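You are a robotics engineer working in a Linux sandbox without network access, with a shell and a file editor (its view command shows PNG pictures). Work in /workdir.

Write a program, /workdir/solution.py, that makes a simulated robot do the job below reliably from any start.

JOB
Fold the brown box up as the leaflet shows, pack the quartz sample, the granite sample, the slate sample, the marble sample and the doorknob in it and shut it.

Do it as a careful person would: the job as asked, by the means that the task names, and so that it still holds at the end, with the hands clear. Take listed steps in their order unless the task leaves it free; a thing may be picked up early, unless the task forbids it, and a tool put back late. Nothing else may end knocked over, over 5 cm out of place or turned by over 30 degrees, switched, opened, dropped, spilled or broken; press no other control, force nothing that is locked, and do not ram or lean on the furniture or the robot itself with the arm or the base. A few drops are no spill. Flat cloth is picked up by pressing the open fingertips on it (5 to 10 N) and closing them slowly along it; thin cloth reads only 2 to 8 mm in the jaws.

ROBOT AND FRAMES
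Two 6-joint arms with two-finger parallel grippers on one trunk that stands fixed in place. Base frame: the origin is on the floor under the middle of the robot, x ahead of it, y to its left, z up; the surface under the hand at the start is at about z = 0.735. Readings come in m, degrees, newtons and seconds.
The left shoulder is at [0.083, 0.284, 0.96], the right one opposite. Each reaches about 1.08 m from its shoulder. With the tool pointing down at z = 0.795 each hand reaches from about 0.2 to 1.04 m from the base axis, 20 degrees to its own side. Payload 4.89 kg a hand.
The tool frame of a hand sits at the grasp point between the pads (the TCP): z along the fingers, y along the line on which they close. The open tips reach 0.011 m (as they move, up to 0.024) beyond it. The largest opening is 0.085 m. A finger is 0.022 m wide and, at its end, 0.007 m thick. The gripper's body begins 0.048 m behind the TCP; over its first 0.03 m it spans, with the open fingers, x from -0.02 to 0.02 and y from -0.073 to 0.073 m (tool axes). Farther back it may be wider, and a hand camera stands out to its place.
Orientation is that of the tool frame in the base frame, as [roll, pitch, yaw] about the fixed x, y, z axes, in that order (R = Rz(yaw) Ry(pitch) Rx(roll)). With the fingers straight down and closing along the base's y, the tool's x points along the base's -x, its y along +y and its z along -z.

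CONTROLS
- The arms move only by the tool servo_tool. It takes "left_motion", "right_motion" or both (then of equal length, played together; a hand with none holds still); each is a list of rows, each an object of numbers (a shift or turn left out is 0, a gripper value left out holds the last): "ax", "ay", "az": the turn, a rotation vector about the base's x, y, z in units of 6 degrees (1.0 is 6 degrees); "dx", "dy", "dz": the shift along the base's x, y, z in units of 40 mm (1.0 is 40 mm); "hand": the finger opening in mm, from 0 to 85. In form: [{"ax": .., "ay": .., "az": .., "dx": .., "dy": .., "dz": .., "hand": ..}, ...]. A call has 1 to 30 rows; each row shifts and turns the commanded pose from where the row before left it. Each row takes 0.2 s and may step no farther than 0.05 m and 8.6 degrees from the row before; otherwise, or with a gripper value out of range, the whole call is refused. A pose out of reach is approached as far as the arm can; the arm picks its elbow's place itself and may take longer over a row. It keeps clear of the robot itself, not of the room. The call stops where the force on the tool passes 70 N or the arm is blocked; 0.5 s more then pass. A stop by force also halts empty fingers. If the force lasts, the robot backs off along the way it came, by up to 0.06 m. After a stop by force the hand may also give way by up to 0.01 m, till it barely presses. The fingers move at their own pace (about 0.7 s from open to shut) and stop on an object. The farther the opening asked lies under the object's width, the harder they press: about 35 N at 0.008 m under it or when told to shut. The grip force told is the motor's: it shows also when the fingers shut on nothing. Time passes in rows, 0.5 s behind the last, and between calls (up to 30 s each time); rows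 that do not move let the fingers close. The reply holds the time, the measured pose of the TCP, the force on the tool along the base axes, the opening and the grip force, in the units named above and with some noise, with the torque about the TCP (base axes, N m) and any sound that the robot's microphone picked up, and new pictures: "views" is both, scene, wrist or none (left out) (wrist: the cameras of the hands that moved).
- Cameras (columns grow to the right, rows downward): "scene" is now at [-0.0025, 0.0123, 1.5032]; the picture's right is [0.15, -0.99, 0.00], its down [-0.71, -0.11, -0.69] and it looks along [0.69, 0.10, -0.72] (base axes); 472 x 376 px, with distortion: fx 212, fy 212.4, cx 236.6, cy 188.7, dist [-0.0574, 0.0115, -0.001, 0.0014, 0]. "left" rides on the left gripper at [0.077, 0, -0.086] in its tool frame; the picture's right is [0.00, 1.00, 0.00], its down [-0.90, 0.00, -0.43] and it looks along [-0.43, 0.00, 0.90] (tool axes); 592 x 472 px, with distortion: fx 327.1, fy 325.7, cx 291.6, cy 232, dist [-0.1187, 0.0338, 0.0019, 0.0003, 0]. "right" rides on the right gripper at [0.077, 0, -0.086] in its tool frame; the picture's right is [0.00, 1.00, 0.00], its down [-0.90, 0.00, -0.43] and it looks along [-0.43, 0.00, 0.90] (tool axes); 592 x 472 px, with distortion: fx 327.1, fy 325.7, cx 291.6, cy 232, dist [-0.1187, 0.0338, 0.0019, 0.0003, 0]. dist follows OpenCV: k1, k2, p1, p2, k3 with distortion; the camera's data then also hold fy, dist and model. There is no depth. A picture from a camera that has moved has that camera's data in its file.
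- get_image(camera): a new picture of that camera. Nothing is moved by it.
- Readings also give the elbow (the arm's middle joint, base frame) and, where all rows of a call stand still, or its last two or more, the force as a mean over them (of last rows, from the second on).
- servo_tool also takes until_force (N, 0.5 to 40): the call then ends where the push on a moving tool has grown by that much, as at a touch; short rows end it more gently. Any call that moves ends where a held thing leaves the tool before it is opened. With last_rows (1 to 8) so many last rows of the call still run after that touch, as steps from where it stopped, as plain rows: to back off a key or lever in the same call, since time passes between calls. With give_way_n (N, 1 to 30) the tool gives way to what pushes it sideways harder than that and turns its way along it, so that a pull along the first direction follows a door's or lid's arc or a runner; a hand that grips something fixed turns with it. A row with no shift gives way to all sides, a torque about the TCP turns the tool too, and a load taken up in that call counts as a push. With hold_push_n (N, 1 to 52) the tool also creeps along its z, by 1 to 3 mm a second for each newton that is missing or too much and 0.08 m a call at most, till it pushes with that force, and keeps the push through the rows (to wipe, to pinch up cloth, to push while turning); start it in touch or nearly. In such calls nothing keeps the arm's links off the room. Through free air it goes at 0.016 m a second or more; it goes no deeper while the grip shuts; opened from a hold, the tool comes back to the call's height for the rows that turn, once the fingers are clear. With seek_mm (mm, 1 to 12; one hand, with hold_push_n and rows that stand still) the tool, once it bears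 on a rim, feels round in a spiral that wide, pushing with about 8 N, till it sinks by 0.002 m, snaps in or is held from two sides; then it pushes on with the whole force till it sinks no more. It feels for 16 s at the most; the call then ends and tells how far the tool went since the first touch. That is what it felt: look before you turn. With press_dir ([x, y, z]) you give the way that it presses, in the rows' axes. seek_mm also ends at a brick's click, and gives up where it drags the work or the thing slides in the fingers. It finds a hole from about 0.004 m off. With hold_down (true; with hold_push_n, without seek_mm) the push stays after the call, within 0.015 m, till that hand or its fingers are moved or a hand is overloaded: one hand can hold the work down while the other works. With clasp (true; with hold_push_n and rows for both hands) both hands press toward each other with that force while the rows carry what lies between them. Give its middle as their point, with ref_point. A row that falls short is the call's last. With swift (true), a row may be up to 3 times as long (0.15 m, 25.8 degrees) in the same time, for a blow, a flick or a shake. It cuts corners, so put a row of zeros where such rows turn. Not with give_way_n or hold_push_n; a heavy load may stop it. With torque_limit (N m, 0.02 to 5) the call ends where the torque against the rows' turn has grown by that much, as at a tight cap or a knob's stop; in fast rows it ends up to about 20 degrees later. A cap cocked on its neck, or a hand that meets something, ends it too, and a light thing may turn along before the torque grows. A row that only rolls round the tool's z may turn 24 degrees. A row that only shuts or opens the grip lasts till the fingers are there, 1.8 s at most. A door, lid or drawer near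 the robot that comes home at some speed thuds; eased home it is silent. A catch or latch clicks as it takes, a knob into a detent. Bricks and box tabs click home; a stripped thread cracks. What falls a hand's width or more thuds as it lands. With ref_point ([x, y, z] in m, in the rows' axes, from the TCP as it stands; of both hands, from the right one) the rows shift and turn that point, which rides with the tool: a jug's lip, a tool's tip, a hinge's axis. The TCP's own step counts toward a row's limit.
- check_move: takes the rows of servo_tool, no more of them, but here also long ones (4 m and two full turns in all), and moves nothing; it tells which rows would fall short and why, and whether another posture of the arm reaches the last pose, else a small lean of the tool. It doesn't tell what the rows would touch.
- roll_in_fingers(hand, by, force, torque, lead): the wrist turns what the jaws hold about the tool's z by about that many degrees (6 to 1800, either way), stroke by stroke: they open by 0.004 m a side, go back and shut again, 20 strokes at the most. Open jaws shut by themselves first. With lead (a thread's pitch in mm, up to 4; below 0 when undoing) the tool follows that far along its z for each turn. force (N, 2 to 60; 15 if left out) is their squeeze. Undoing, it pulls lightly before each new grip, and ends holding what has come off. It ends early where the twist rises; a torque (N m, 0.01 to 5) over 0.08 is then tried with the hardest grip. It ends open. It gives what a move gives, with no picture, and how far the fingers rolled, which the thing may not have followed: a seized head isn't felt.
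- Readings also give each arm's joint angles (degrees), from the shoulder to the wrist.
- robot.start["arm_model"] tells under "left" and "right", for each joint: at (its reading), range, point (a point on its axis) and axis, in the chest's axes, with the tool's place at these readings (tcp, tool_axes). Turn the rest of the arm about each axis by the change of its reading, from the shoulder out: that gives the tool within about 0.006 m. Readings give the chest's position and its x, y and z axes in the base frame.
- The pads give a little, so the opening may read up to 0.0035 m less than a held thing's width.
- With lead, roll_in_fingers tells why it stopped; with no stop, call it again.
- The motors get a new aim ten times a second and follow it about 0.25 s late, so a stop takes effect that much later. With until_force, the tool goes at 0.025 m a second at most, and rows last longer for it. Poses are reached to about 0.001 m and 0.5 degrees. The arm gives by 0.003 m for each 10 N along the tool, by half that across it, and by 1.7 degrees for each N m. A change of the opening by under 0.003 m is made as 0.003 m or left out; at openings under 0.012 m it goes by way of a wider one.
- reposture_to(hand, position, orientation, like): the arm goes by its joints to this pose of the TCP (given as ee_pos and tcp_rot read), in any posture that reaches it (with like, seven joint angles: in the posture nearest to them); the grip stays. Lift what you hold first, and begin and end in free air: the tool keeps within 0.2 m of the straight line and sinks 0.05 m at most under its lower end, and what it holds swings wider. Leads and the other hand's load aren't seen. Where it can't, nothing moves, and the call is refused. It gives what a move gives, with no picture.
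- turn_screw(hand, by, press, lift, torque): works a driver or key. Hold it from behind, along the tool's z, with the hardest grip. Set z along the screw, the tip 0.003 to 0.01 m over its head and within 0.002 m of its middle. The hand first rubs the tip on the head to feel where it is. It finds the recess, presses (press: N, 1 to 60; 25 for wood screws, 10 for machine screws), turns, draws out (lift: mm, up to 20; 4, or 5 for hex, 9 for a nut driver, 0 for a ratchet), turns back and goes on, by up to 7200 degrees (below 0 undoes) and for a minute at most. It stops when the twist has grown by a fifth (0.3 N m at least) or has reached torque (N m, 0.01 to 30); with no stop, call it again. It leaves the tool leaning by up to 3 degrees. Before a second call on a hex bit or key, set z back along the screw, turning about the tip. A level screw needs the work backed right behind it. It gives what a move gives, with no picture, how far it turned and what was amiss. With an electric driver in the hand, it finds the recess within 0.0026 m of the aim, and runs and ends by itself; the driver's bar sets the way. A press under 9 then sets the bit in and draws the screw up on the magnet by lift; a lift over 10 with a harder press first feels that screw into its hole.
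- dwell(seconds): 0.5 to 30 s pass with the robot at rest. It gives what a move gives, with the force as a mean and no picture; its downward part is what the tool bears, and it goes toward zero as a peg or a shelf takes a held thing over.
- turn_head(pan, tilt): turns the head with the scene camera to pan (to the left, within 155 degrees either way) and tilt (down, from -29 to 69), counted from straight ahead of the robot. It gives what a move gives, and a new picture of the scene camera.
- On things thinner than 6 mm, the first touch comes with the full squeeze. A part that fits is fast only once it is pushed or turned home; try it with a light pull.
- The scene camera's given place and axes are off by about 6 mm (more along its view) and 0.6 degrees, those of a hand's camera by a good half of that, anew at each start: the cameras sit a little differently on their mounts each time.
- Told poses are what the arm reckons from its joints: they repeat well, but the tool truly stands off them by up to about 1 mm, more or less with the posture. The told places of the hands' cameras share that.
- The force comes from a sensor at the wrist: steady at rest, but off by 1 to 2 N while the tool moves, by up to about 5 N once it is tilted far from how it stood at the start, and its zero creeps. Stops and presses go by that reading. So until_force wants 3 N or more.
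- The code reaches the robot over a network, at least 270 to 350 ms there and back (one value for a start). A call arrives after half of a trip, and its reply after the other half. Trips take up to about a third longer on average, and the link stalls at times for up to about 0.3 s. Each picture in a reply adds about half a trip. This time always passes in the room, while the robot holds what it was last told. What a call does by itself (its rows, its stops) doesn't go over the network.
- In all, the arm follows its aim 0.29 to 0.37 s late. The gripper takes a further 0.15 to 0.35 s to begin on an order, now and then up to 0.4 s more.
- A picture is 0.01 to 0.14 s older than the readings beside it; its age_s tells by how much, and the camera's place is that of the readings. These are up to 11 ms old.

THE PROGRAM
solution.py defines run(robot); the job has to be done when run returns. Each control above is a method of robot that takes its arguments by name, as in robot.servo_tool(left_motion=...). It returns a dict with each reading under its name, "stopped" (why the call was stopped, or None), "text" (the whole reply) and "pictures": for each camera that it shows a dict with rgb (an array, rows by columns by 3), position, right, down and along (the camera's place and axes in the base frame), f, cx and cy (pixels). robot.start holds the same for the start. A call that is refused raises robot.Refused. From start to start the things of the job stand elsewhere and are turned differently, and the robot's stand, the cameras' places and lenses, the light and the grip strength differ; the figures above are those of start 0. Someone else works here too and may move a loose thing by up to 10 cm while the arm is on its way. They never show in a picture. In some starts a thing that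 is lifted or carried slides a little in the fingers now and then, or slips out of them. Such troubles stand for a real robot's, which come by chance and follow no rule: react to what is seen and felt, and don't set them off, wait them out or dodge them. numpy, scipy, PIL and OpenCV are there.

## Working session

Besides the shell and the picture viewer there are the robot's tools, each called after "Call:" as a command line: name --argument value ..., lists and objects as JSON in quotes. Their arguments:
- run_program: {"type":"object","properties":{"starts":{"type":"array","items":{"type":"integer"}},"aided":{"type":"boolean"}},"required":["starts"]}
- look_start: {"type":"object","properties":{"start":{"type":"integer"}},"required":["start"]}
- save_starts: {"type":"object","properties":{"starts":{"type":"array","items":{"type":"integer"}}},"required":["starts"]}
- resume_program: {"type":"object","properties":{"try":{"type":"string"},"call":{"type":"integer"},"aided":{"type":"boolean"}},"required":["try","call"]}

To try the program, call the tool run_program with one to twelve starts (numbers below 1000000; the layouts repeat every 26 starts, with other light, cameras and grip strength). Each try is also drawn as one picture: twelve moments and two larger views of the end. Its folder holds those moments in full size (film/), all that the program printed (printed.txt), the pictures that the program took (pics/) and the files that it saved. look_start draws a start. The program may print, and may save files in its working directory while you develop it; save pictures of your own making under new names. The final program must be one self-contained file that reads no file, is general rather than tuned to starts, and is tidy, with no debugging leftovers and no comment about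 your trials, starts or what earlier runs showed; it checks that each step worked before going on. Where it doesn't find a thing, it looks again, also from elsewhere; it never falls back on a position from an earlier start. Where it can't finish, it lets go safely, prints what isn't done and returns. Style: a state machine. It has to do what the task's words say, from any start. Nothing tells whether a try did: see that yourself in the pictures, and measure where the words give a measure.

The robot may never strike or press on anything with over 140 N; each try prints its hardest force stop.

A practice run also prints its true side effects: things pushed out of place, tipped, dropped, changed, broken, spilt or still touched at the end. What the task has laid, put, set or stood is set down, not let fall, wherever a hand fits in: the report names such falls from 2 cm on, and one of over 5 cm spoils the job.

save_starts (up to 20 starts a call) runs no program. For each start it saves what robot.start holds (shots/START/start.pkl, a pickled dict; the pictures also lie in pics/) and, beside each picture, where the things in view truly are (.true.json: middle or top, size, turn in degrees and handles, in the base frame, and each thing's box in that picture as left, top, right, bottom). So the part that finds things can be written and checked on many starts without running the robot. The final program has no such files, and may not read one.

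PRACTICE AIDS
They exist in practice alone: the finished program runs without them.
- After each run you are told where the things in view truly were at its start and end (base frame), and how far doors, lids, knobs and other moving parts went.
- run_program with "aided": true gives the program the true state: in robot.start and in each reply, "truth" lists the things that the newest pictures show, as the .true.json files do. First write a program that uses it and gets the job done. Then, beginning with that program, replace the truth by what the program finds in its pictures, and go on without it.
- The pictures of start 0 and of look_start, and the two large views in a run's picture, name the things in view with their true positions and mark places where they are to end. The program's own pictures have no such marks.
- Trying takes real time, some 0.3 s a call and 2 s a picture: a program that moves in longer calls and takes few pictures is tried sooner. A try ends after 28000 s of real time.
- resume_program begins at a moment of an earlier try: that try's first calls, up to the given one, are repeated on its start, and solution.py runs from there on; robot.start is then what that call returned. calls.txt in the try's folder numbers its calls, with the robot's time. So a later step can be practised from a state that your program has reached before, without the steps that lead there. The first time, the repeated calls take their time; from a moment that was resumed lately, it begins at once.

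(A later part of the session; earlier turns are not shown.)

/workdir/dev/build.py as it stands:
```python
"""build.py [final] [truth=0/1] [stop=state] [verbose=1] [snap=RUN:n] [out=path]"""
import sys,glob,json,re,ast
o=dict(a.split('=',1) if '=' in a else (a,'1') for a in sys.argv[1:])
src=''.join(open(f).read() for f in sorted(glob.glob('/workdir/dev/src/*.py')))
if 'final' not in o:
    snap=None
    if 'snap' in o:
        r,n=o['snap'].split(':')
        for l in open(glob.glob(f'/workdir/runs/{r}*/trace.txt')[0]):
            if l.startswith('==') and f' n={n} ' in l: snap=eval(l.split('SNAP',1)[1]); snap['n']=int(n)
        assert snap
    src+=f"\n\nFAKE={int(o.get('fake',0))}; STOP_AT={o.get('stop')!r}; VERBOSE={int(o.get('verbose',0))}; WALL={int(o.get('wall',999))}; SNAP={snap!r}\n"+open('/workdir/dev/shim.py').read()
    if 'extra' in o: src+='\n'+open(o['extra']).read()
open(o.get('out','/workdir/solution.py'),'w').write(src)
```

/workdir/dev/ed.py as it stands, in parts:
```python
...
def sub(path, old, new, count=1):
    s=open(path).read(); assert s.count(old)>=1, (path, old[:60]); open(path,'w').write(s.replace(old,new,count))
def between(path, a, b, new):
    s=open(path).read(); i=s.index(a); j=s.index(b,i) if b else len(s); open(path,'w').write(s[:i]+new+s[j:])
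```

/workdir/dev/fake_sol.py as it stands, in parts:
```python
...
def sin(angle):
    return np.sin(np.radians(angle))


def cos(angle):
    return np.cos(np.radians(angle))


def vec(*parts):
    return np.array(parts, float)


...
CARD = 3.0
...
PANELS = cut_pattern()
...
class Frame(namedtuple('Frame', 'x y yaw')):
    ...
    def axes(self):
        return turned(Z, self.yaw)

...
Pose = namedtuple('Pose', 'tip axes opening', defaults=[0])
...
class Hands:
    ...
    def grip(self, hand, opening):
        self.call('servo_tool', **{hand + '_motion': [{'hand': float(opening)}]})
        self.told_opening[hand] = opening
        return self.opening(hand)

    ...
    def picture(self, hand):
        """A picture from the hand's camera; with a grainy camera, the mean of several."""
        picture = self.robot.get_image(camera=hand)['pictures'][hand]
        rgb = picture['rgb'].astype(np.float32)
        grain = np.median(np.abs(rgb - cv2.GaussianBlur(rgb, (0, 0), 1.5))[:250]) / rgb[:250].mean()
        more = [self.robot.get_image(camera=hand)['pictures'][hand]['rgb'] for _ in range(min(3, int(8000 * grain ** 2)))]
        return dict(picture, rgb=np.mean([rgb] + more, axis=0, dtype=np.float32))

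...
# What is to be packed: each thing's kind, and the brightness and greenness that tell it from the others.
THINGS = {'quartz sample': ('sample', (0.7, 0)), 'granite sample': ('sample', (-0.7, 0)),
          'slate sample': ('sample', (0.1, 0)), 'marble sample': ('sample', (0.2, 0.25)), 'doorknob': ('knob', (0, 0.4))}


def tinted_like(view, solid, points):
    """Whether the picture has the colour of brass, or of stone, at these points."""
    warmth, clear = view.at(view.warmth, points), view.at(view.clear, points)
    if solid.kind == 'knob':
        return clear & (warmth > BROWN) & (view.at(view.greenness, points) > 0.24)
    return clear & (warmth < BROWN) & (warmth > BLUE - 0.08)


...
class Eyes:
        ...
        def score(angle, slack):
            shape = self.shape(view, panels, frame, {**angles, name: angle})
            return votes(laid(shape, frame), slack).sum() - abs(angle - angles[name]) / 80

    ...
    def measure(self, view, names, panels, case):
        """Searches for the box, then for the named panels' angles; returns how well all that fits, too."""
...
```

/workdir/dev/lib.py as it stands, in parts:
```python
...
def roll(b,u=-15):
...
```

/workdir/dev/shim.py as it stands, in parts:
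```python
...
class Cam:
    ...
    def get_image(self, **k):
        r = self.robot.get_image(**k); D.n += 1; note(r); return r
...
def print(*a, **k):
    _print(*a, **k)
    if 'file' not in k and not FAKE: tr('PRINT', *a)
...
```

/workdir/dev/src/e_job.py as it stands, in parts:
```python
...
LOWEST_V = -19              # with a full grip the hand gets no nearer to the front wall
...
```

```bash
cd /workdir && cp -r dev/src dev/src_053 && cat dev/ed.py && awk 'length>120{print FILENAME":"FNR": "length": "$0}' dev/src/*.py; grep -n "\.fit\b" dev/src/*.py | grep -v "thing" ; grep -n "\.fit" dev/shim.py
```

```text
A,B,C,D,E=[f'/workdir/dev/src/{n}.py' for n in ('a_base','b_hands','c_vision','d_moves','e_job')]
def sub(path, old, new, count=1):
    s=open(path).read(); assert s.count(old)>=1, (path, old[:60]); open(path,'w').write(s.replace(old,new,count))
def between(path, a, b, new):
    s=open(path).read(); i=s.index(a); j=s.index(b,i) if b else len(s); open(path,'w').write(s[:i]+new+s[j:])
dev/src/b_hands.py:210: 122:         more = [self.robot.get_image(camera=hand)['pictures'][hand]['rgb'] for _ in range(min(3, int(8000 * grain ** 2)))]
dev/src/c_vision.py:23: 121:     return [np.roll(image, (round(way * cos(slant)), round(-way * sin(slant))), (0, 1)) for way in (-distance, distance)]
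dev/src/c_vision.py:64: 122:         self.warmth, self.greenness = self.colour[..., 2] + self.colour[..., 1], self.colour[..., 2] - self.colour[..., 1]
dev/src/c_vision.py:253: 122:         flat[inner_corner] += np.array([vec(*panel.out, 0) for panel in PANELS.values()])[owner[inner_corner], None] * 1.6
dev/src/c_vision.py:319: 121:           'slate sample': ('sample', (0.1, 0)), 'marble sample': ('sample', (0.2, 0.25)), 'doorknob': ('knob', (0, 0.4))}
dev/src/c_vision.py:412: 121:         rough = sorted(np.arange(-70 if name.endswith(' ear') else 0, 135, step), key=lambda angle: -score(angle, 2))[:5]
dev/src/e_job.py:551: 121:             goal = start._replace(tip=vec(u, max(v, LOWEST_V), CARD + grip.hang) + 7 * axes[:, 2] * (1, 1, 0), axes=axes)
dev/src/c_vision.py:399:        self.edge, self.frame, self.fit, self.angles = None, None, 0, dict.fromkeys(PANELS, 0.0)
dev/src/c_vision.py:440:        self.fit, frame, angles = max((self.measure(view, names, panels, case) for case in cases),
dev/src/c_vision.py:442:        if self.fit > least_fit:
dev/src/c_vision.py:445:        return self.fit > least_fit
dev/src/c_vision.py:480:        self.fit = min(fit_of([part]) for part in shape_for(numbers) if part[0] is part[0].view.card_outlines)
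dev/src/c_vision.py:481:        if self.fit > self.GOOD_FIT:
dev/src/c_vision.py:483:        return self.fit > self.GOOD_FIT
70:    if isinstance(x, Thing): return dict(solid=[i for i, s in enumerate(UPRIGHT + TOPPLED + LEANING) if s is x.solid][0], frame=tuple(map(float, x.frame)), floor=x.floor, fit=float(x.fit), look=list(map(float, x.look)))
79:    return f"{name[:3]}:{np.array(t.frame)} s{plain(t)['solid']} z{t.floor:.0f} f{t.fit:.2f} {err};"
87:        rec(kind, views, pre=pre, args=[tuple(x) if isinstance(x, (dict, tuple)) and not isinstance(x, Thing) else plain(x) for x in a[1:]], frame=self.frame and tuple(self.frame), angles=dict(self.angles), true_frame=tf and tuple(tf), out=plain(out), fit=self.fit)
90:            elif kind == 'contents': txt = ' '.join(f"{self.frame.from_base(vec(*t.frame[:2], 0))[:2]} {wrapped(t.frame.yaw - self.frame.yaw, 180):.0f} s{plain(t)['solid']} f{t.fit:.2f};" for t in out)
96:                txt = f"{out} f{self.fit:.2f} {self.frame and np.array(self.frame)} err{tf and self.frame and np.array(self.frame) - tf} " + (' '.join(f'{SHORT[k]} {self.angles[k]:.0f}/{tru(k)}' for k in a[1]) if kind == 'track' else '')
```

```bash
cd /workdir && cat > /tmp/t1.py <<'EOF'
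import sys; sys.path.insert(0,'/workdir/dev')
from ed import *
sub(B, """        picture = self.robot.get_image(camera=hand)['pictures'][hand]
        rgb = picture['rgb'].astype(np.float32)
""", """        def take():
            return self.robot.get_image(camera=hand)['pictures'][hand]

        picture = take()
        rgb = picture['rgb'].astype(np.float32)
""")
sub(B, "more = [self.robot.get_image(camera=hand)['pictures'][hand]['rgb'] for _ in range(min(3, int(8000 * grain ** 2)))]",
       "more = [take()['rgb'] for _ in range(min(3, int(8000 * grain ** 2)))]")
sub(C, """    return [np.roll(image, (round(way * cos(slant)), round(-way * sin(slant))), (0, 1)) for way in (-distance, distance)]
""", """    \"\"\"The image, moved by this distance to either side of a line of this slant.\"\"\"
    shift = np.rint(distance * vec(cos(slant), -sin(slant))).astype(int)
    return [np.roll(image, side * shift, (0, 1)) for side in (-1, 1)]
""")
sub(C, """        self.warmth, self.greenness = self.colour[..., 2] + self.colour[..., 1], self.colour[..., 2] - self.colour[..., 1]
""", """        redness, yellowness = self.colour[..., 1], self.colour[..., 2]
        self.warmth, self.greenness = yellowness + redness, yellowness - redness
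""")
sub(C, """        flat[inner_corner] += np.array([vec(*panel.out, 0) for panel in PANELS.values()])[owner[inner_corner], None] * 1.6
""", """        outward = np.array([vec(*panel.out, 0) for panel in PANELS.values()])
        flat[inner_corner] += 1.6 * outward[owner[inner_corner], None]
""")
between(C, "THINGS = {'quartz", "\n\ndef tinted_like", """THINGS = {
    'quartz sample': ('sample', (0.7, 0)),
    'granite sample': ('sample', (-0.7, 0)),
    'slate sample': ('sample', (0.1, 0)),
    'marble sample': ('sample', (0.2, 0.25)),
    'doorknob': ('knob', (0, 0.4)),
}
""")
sub(C, """        rough = sorted(np.arange(-70 if name.endswith(' ear') else 0, 135, step), key=lambda angle: -score(angle, 2))[:5]
""", """        possible = np.arange(-70 if name.endswith(' ear') else 0, 135, step)
        rough = sorted(possible, key=lambda angle: -score(angle, 2))[:5]
""")
sub(C, "self.edge, self.frame, self.fit, self.angles = None, None, 0, dict.fromkeys(PANELS, 0.0)",
       "self.edge, self.frame, self.angles = None, None, dict.fromkeys(PANELS, 0.0)")
sub(C, """        self.fit, frame, angles = max((self.measure(view, names, panels, case) for case in cases),
                                      key=lambda result: result[0])
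        if self.fit > least_fit:
""", """        fit, frame, angles = max((self.measure(view, names, panels, case) for case in cases), key=lambda case: case[0])
        if fit > least_fit:
""")
sub(C, "return self.fit > least_fit", "return fit > least_fit")
sub(C, "self.fit = min(fit_of", "fit = min(fit_of")
sub(C, "if self.fit > self.GOOD_FIT", "if fit > self.GOOD_FIT")
sub(C, "return self.fit > self.GOOD_FIT", "return fit > self.GOOD_FIT")
sub(E, """            goal = start._replace(tip=vec(u, max(v, LOWEST_V), CARD + grip.hang) + 7 * axes[:, 2] * (1, 1, 0), axes=axes)
""", """            tip = vec(u, max(v, LOWEST_V), CARD + grip.hang) + 7 * axes[:, 2] * (1, 1, 0)
            goal = Pose(tip, axes, start.opening)
""")
s=open('/workdir/dev/shim.py').read().replace('self.fit',"getattr(self,'fit',0.0)").replace("{getattr(self,'fit',0.0):.2f}","-")
open('/workdir/dev/shim.py','w').write(s)
EOF
python3 /tmp/t1.py && awk 'length>120{print FILENAME":"FNR": "length}' dev/src/*.py; python3 - <<'EOF'
import numpy as np
for d in (3.4,4.5):
  for s in range(0,180,15):
    c,si=np.cos(np.radians(s)),np.sin(np.radians(s))
    a=[(round(w*c),round(-w*si)) for w in (-d,d)]
    sh=np.rint(d*np.array([c,-si])).astype(int); b=[tuple(x*sh) for x in (-1,1)]
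    assert a==b,(d,s,a,b)
print(np.roll(np.arange(12).reshape(3,4), np.array([1,-1]), (0,1)))
EOF
cat dev/shim.py; cat dev/fake.py | head -60
```

```text
[[ 9 10 11  8]
 [ 1  2  3  0]
 [ 5  6  7  4]]


# ================= DEV SHIM (never in the final program) =================
import pickle, io, copy, time
from PIL import Image
TRUE_NAME = {'near side': 'left side', 'far side': 'right side', 'near front ear': 'left front ear', 'far front ear': 'right front ear',
             'near back ear': 'left back ear', 'far back ear': 'right back ear', 'near wing': 'left lid wing', 'far wing': 'right lid wing',
             'flap': 'lid flap', **{k: k for k in ('front wall', 'wall top', 'inner wall', 'back wall', 'lid')}}
SHORT = dict(zip(TRUE_NAME, 'ns fs nfe ffe nbe fbe nw fw fl F T I B lid'.split()))
PIVOT = {'back wall': (0, 81.6), 'front wall': (0, -81.6), 'near side': (-76.5, 0), 'far side': (76.5, 0), 'lid': (0, 129.7), 'flap': (0, 282.8),
         'near wing': (-72, 206.4), 'far wing': (72, 206.4)}
class D: truth = {}; new = {}; ang = {}; state = ''; n = 0; job = None; trace = None; log = None; last = None
def note(reply):
    if 'truth' in reply:
        D.new = {t['name']: t for t in reply['truth']}; D.truth.update(D.new)
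        for k, v in TRUE_NAME.items():
            if 'brown box ' + v in D.new: D.ang[k] = D.new['brown box ' + v]['now']
def true_frame(lid_only=False):
    A, B = [], []
    for k, p in PIVOT.items():
        t = D.new.get('brown box ' + TRUE_NAME[k])
        on_lid = k in ('lid', 'flap', 'near wing', 'far wing')
        if t is None or (lid_only and not on_lid and k != 'back wall'): continue
        if not lid_only and on_lid and (abs(D.ang.get('back wall', 0)) > 2 or abs(D.ang.get('lid', 0)) > 2): continue
        A.append(p); B.append(np.array(t['pivot'][:2]) * 1000)
    if not lid_only and 'brown box' in D.new: A.append((0, 0)); B.append(np.array(D.new['brown box']['centre'][:2]) * 1000)
    if len(A) < 2: return None
    A, B = np.array(A, float), np.array(B); a, b = A - A.mean(0), B - B.mean(0)
    yaw = np.degrees(np.arctan2((a[:, 0] * b[:, 1] - a[:, 1] * b[:, 0]).sum(), (a * b).sum()))
    c = B.mean(0) - turned(Z, yaw)[:2, :2] @ A.mean(0)
    return Frame(c[0], c[1], yaw)
def angs(names=None): return ' '.join(f"{SHORT[k]}={D.new['brown box ' + v]['now']:.0f}" for k, v in TRUE_NAME.items() if 'brown box ' + v in D.new and (k in names if names else abs(D.new['brown box ' + v]['now']) > 3))
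def tr(*a):
    if D.trace is None: D.trace = open('trace.txt', 'w')
    print(*a, file=D.trace, flush=True)
def rec(kind, views, **k):
    if FAKE: return
    if D.log is None: D.log = open('log.pkl', 'wb')
    pickle.dump(dict(kind=kind, state=D.state, n=D.n, views=[v.raw for v in views], truth=D.new, all_truth=dict(D.truth), ang=dict(D.ang), **k), D.log); D.log.flush()
_call = Hands.call
def call(self, control, **a):
    r = _call(self, control, **a); D.n += 1; note(r); D.last = r
    extra = [l.replace('the held thing left the tool; the commanded pose is now the measured one','LEFT')[:200] for l in r['text'].split('\n') if l and not l.startswith(('clock', 'left_', 'right_', 'chest', 'head', 'truth', 'pictures', 'left joints', 'right joints'))]
    hs = [h for h in HANDS if h + '_motion' in a]; f = true_frame()
    with np.printoptions(suppress=True, precision=1):
        tr(f"#{D.n} t{r['clock']:.0f} {D.state} {control[:5]}", *[f"{h[0].upper()}{self.frame.from_base(self.tcp(h)[0] + finger_reach(self.opening(h)) * self.tcp(h)[1][:, 2])} f{self.force(h)} w{self.opening(h):.1f}{'g' * int(self.grips(h))}" for h in hs],
           '|', angs(), '' if f is None else f"b{self.frame.from_base(vec(f.x, f.y, TABLE_Z))[:2]} {f.yaw - self.frame.yaw:.1f}", *extra)
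    return r
Hands.call = call
class Cam:
    def __init__(self, robot): self.robot = robot
    def get_image(self, **k):
        r = self.robot.get_image(**k); D.n += 1; note(r); return r
_picture = Hands.picture
def picture(self, hand):
    robot, self.robot, n0 = self.robot, Cam(self.robot), D.n
    try: D.pic = self.robot.get_image(camera=hand)['pictures'][hand] if FAKE else _picture(self, hand)
    finally: self.robot = robot
    tr(f'#{D.n} picture x{D.n - n0} {hand} |', angs())
    return D.pic
Hands.picture = picture
_view = View.__init__
def view_init(self, hand, picture, opening, mount):
    if FAKE: return
    _view(self, hand, picture, opening, mount); r = D.job.hands.reply
    p = dict(picture); b = io.BytesIO(); Image.fromarray(np.rint(p['rgb']).astype(np.uint8)).save(b, 'PNG', compress_level=1); p['rgb'] = b.getvalue()
    self.raw = dict(hand=hand, picture=p, reply={k: v for k, v in r.items() if k not in ('pictures', 'truth', 'text', 'arm_model')}, truth=D.new)
View.__init__ = view_init
def plain(x):
    if isinstance(x, Thing): return dict(solid=[i for i, s in enumerate(UPRIGHT + TOPPLED + LEANING) if s is x.solid][0], frame=tuple(map(float, x.frame)), floor=x.floor, fit=float(x.fit), look=list(map(float, x.look)))
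    if isinstance(x, Snag): return tuple(x)
    if isinstance(x, dict): return {k: plain(v) for k, v in x.items()}
    if isinstance(x, list): return [plain(v) for v in x]
    if isinstance(x, View): return None
    return x
def show(t, name=''):
    c = [(np.hypot(*(1000 * np.array(v['centre'][:2]) - t.frame[:2])), k) for k, v in D.truth.items() if k in THINGS]
    err = f"{min(c)[1][:3]}{np.array(t.frame[:2]) - 1000 * np.array(D.truth[min(c)[1]]['centre'][:2])}" if c else ''
    return f"{name[:3]}:{np.array(t.frame)} s{plain(t)['solid']} z{t.floor:.0f} f{t.fit:.2f} {err};"
RealEyes = Eyes
def spy(kind):
    def f(self, *a):
        pre = dict(frame=self.frame and tuple(self.frame), angles=dict(self.angles), edge=self.edge, falls=list(self.falls), mounts=copy.deepcopy(self.mounts)); t0 = time.process_time()
        out = getattr(RealEyes, kind)(self, *a)
        if FAKE: return out
        tf = true_frame(kind == 'track' and a[2] is LID); views = a[0] if kind == 'calibrate' else [a[0]]
        rec(kind, views, pre=pre, args=[tuple(x) if isinstance(x, (dict, tuple)) and not isinstance(x, Thing) else plain(x) for x in a[1:]], frame=self.frame and tuple(self.frame), angles=dict(self.angles), true_frame=tf and tuple(tf), out=plain(out), fit=getattr(self,'fit',0.0))
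        with np.printoptions(suppress=True, precision=1):
            if kind == 'things': txt = ' '.join(show(t) for t in out)
            elif kind == 'contents': txt = ' '.join(f"{self.frame.from_base(vec(*t.frame[:2], 0))[:2]} {wrapped(t.frame.yaw - self.frame.yaw, 180):.0f} s{plain(t)['solid']} f{t.fit:.2f};" for t in out)
            elif kind == 'closer': txt = out and show(out)
            elif kind == 'find_edge': txt = f'{out} {self.edge}'
            elif kind == 'cloth_on_blank': txt = f"{[f'{s.end} d{s.depth:.0f} {s.tip[:2]} {s.handle[:2]}' for s in out]} {[v['centre'] for k, v in D.new.items() if 'shirt' in k]}"
            else:
                tru = lambda k: f"{D.new['brown box ' + TRUE_NAME[k]]['now']:.0f}" if 'brown box ' + TRUE_NAME[k] in D.new else '?'
                txt = f"{out} f- {self.frame and np.array(self.frame)} err{tf and self.frame and np.array(self.frame) - tf} " + (' '.join(f'{SHORT[k]} {self.angles[k]:.0f}/{tru(k)}' for k in a[1]) if kind == 'track' else '')
            tr('   EYES', kind, txt, f'cpu {time.process_time() - t0:.1f}')
        return out
    return f
Eyes = type('Eyes', (RealEyes,), {k: spy(k) for k in ('find_blank', 'find_edge', 'cloth_on_blank', 'calibrate', 'track', 'things', 'contents', 'closer')})
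class Stop(BaseException): pass
_print = print
def print(*a, **k):
    _print(*a, **k)
    if 'file' not in k and not FAKE: tr('PRINT', *a)
def wrap(name):
    f = getattr(Job, name)
    def g(self):
        D.state = name
        if name == STOP_AT: raise Stop
        if not FAKE:
            e = self.eyes
            tr(f'== {name} n={D.n} SNAP', repr(dict(state=name, holder=self.holder, edge=e.edge and float(e.edge), goal_y=self.goal_y and float(self.goal_y), depths={k: float(v) for k, v in self.snag_depths.items()}, frame=tuple(map(float, self.hands.frame)),
               angles={k: round(float(v), 1) for k, v in e.angles.items()}, things=plain(self.things), bent_to={k: float(v) for k, v in self.bent_to.items()}, visits=dict(self.visits), clicks=self.hands.clicks,
               told={k: float(v) for k, v in self.hands.told_opening.items()}, mounts={k: list(map(float, v)) for k, v in e.mounts.items()})))
        nxt = f(self)
        if VERBOSE: print(f"#{D.n} {name}->{nxt} t{self.hands.reply['clock']:.0f}", angs())
        return nxt
    setattr(Job, name, g)
for _n in Job.STEPS: wrap(_n)
USUAL = dict(pack=6, place_blank=2, fold_front_ears=2, fold_back_ears=2, fold_wings=2)
def run(robot):
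    note(robot.start)
    job = D.job = Job(robot)
    if SNAP:
        job.state = SNAP['state']; D.n = SNAP.get('n', 0); job.holder = SNAP['holder']; job.eyes.edge = SNAP['edge']; job.goal_y = SNAP['goal_y']; job.snag_depths = SNAP.get('depths', {}); job.hands.frame = job.eyes.frame = Frame(*SNAP['frame']); job.eyes.angles.update(SNAP['angles'])
        job.things = {k: Thing(UPRIGHT[k == 'doorknob'], Frame(*v['frame']), v['floor'], v['fit'], np.array(v['look'])) for k, v in SNAP['things'].items()}; job.bent_to = SNAP['bent_to']; job.visits.update(SNAP['visits']); job.visits[job.state] -= 1
        job.hands.told_opening.update(SNAP['told']); job.hands.clicks = SNAP.get('clicks', 0); job.eyes.mounts = {k: np.array(v) for k, v in SNAP['mounts'].items()}
    job.STEPS = {k: k for k in Job.STEPS}
    try: job.run()
    except Stop: pass
    print('END', f"t{job.hands.reply['clock']:.0f}", f'n{D.n}', angs(), {k: v for k, v in job.visits.items() if v > USUAL.get(k, 1)})
T0 = time.time()
_call2 = Hands.call
def call2(self, control, **a):
    if time.time() - T0 > WALL * 60 and D.state in ('free_blank', 'place_blank'): tr('WALL'); raise Stop
    return _call2(self, control, **a)
Hands.call = call2
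"""kinematic stand-in: runs the dev build with nominal outcomes, checks reach of every row"""
import sys,json,pickle,subprocess,numpy as np
sys.path.insert(0,'/workdir/dev'); import kin,vis
from scipy.spatial.transform import Rotation as Rot
if 'NB' not in __import__('os').environ: subprocess.run('python3 /workdir/dev/build.py fake=1 out=/workdir/dev/fake_sol.py',shell=True)
import fake_sol as S
class Refused(Exception): pass
class Fake:
    Refused=Refused
    def __init__(s,k):
        s.st=pickle.load(open(f'/workdir/shots/{k}/start.pkl','rb')); s.T=vis.truth(k); s.t=0; s.bad={}; s.calls=0; s.pics=0; s.margin={}
        s.p={h:np.array(s.st[h+'_ee_pos']) for h in S.HANDS}; s.R={h:Rot.from_euler('xyz',s.st[h+'_tcp_rot'],degrees=True).as_matrix() for h in S.HANDS}
        s.w={h:85. for h in S.HANDS}; s.q={h:np.array(s.st[h+'_joint angles'])[kin.IDX] for h in S.HANDS}; s.f={h:np.zeros(3) for h in S.HANDS}
        s.start=s.rep(); s.start['truth']=list(s.T.values())
    def rep(s):
        r=dict(stopped=None,text='heard: click, click',clock=s.t,pictures={'left':None,'right':None})
        for h in S.HANDS:
            w=s.w[h]
            if S.D.state=='roll_front' and w==0: w=9.2
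            g=S.D.state=='pack' and w==12
            if g: w=36
            r.update({h+'_ee_pos':s.p[h].tolist(),h+'_tcp_rot':Rot.from_matrix(s.R[h]).as_euler('xyz',degrees=True).tolist(),h+'_opening':w/1000,h+'_gripper_force':35*g,h+'_ft_force':s.f[h].tolist()})
        return r
    def servo_tool(s,**k):
        s.calls+=1
        for h in S.HANDS:
            rows=k.get(h+'_motion')
            if not rows: continue
            assert len(rows)<=30
            s.f[h]=np.array([0,0,35.]) if k.get('hold_down') else np.zeros(3)
            for i,r in enumerate(rows):
                d=np.array([r.get(a,0) for a in ('dx','dy','dz')])*.04; a=np.array([r.get(a,0) for a in ('ax','ay','az')])*6
                assert np.linalg.norm(d)<=.05 and np.linalg.norm(a)<=8.6
                s.p[h]=s.p[h]+d; s.R[h]=Rot.from_rotvec(a,degrees=True).as_matrix()@s.R[h]; s.w[h]=r.get('hand',s.w[h])
                if (i%3==2 or i==len(rows)-1) and (d.any() or a.any()) or i==len(rows)-1:
                    q,e=kin.ik(h,s.p[h],s.R[h],s.q[h]); s.q[h]=q; key=(S.D.state,h[0])
                    if e>1: s.bad[key]=max(s.bad.get(key,0),round(e))
                    elif q[2]<14: s.margin[key]=min(s.margin.get(key,99),round(q[2]))
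                    if q[2]<10: s.q[h]=np.r_[q[:2],15,q[3:]]
        s.t+=len(k.get('left_motion') or k['right_motion'])*.2+.85
        return s.rep()
    def dwell(s,seconds): s.t+=seconds+.35; return s.rep()
    def get_image(s,camera): s.t+=.5; s.pics+=1; return s.rep()
NOM={'fold_far_side':{'far side':89},'fold_near_side':{'near side':93,'near front ear':-30,'far front ear':-30},'fold_front_ears':{'near side':82,'far side':84},
 'square_sides':{'near side':90,'far side':90},'shift_box':{'near back ear':-28,'far back ear':-28},'fold_flap':{'flap':68},'free_lid':{'back wall':31}}
ED=json.load(open('/workdir/dev/edges.json'))
def one(k):
    r=Fake(k); E=S.RealEyes; S.D.truth={}
    c,yaw=vis.boxpose({n:t for n,t in r.T.items() if 'centre' in t})
    def fb(self,v):
        self.frame=S.Frame(c[0]*1000,c[1]*1000,np.degrees(yaw)) if S.D.state=='survey' else S.D.job.hands.frame; return True
    def track(self,v,names,panels,cases,least): self.angles.update(cases[0]); self.angles.update(NOM.get(S.D.state,{})); return True
    def fe(self,v): self.edge=ED[k][2]; return True
    def th(n): return S.Thing(S.UPRIGHT[n=='doorknob'],S.Frame(*(np.array(r.T[n]['centre'][:2])*1000),r.T[n]['yaw']+90*(r.T[n]['size'][0]<r.T[n]['size'][1])),8,1,np.array(S.THINGS[n][1]))
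    E.find_blank=fb; E.track=track; E.calibrate=lambda s,v,f:True; E.find_edge=fe; E.closer=lambda s,v,t:t
    E.things=lambda s,v:[th(n) for n in S.THINGS]
    E.cloth_on_blank=lambda s,v: [[S.Snag(1,40,S.vec(66,200,0),S.vec(102,220,0))],[S.Snag(1,40,S.vec(92,200,0),S.vec(128,220,0))],[S.Snag(-1,40,S.vec(112,95,0),S.vec(148,90,0))],[]][min(S.D.job.visits['free_blank'],3)] if k in (5,6,10,17,22,24) else []
    E.contents=lambda s,v:[S.Thing(S.UPRIGHT[n=='doorknob'],S.Frame(*s.frame.to_base(S.vec(*S.PLACES[n],0))[:2],0),1.5,1,0) for n in list(S.THINGS)[:S.D.job.visits['pack']-1]]
    op=S.peel; S.peel=lambda *a,**k:op(*a,**k) or True
    S.run(r); S.peel=op
```

```bash
cd /workdir && python3 - <<'EOF'
import sys; sys.path.insert(0,'/workdir/dev')
from ed import *
sub(C, """        fit, frame, angles = max((self.measure(view, names, panels, case) for case in cases), key=lambda case: case[0])
""", """        results = [self.measure(view, names, panels, case) for case in cases]
        fit, frame, angles = max(results, key=lambda result: result[0])
""")
EOF
timeout 500 python3 dev/fake.py 0 5 14 2>&1 | tail -12; python3 dev/build.py final; python3 - <<'EOF'
import ast,re,collections
s=open('/workdir/solution.py').read(); t=ast.parse(s)
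names=collections.Counter(re.findall(r'[A-Za-z_]\w*',s))
defs=[n.name for n in ast.walk(t) if isinstance(n,(ast.FunctionDef,ast.ClassDef))]+[x.id for n in t.body if isinstance(n,ast.Assign) for tt in n.targets for x in ast.walk(tt) if isinstance(x,ast.Name)]
print([d for d in defs if names[d]<2], len(s.splitlines()), max(map(len,s.splitlines())))
EOF
python3 -m pyflakes solution.py 2>&1 | head
```

```text
The box is folded, packed and shut.
END t539 n270  {}
0 edge 550.0 y 132 calls 228 pics 38 BAD {} tight {}
The box is folded, packed and shut.
END t642 n595  {'place_blank': 5, 'free_blank': 3}
5 edge 600.0 y 82 calls 280 pics 41 BAD {} tight {}
The box is folded, packed and shut.
END t540 n865  {}
14 edge 700.0 y 73 calls 228 pics 38 BAD {} tight {}
[] 1810 120
python3.13: No module named pyflakes
```

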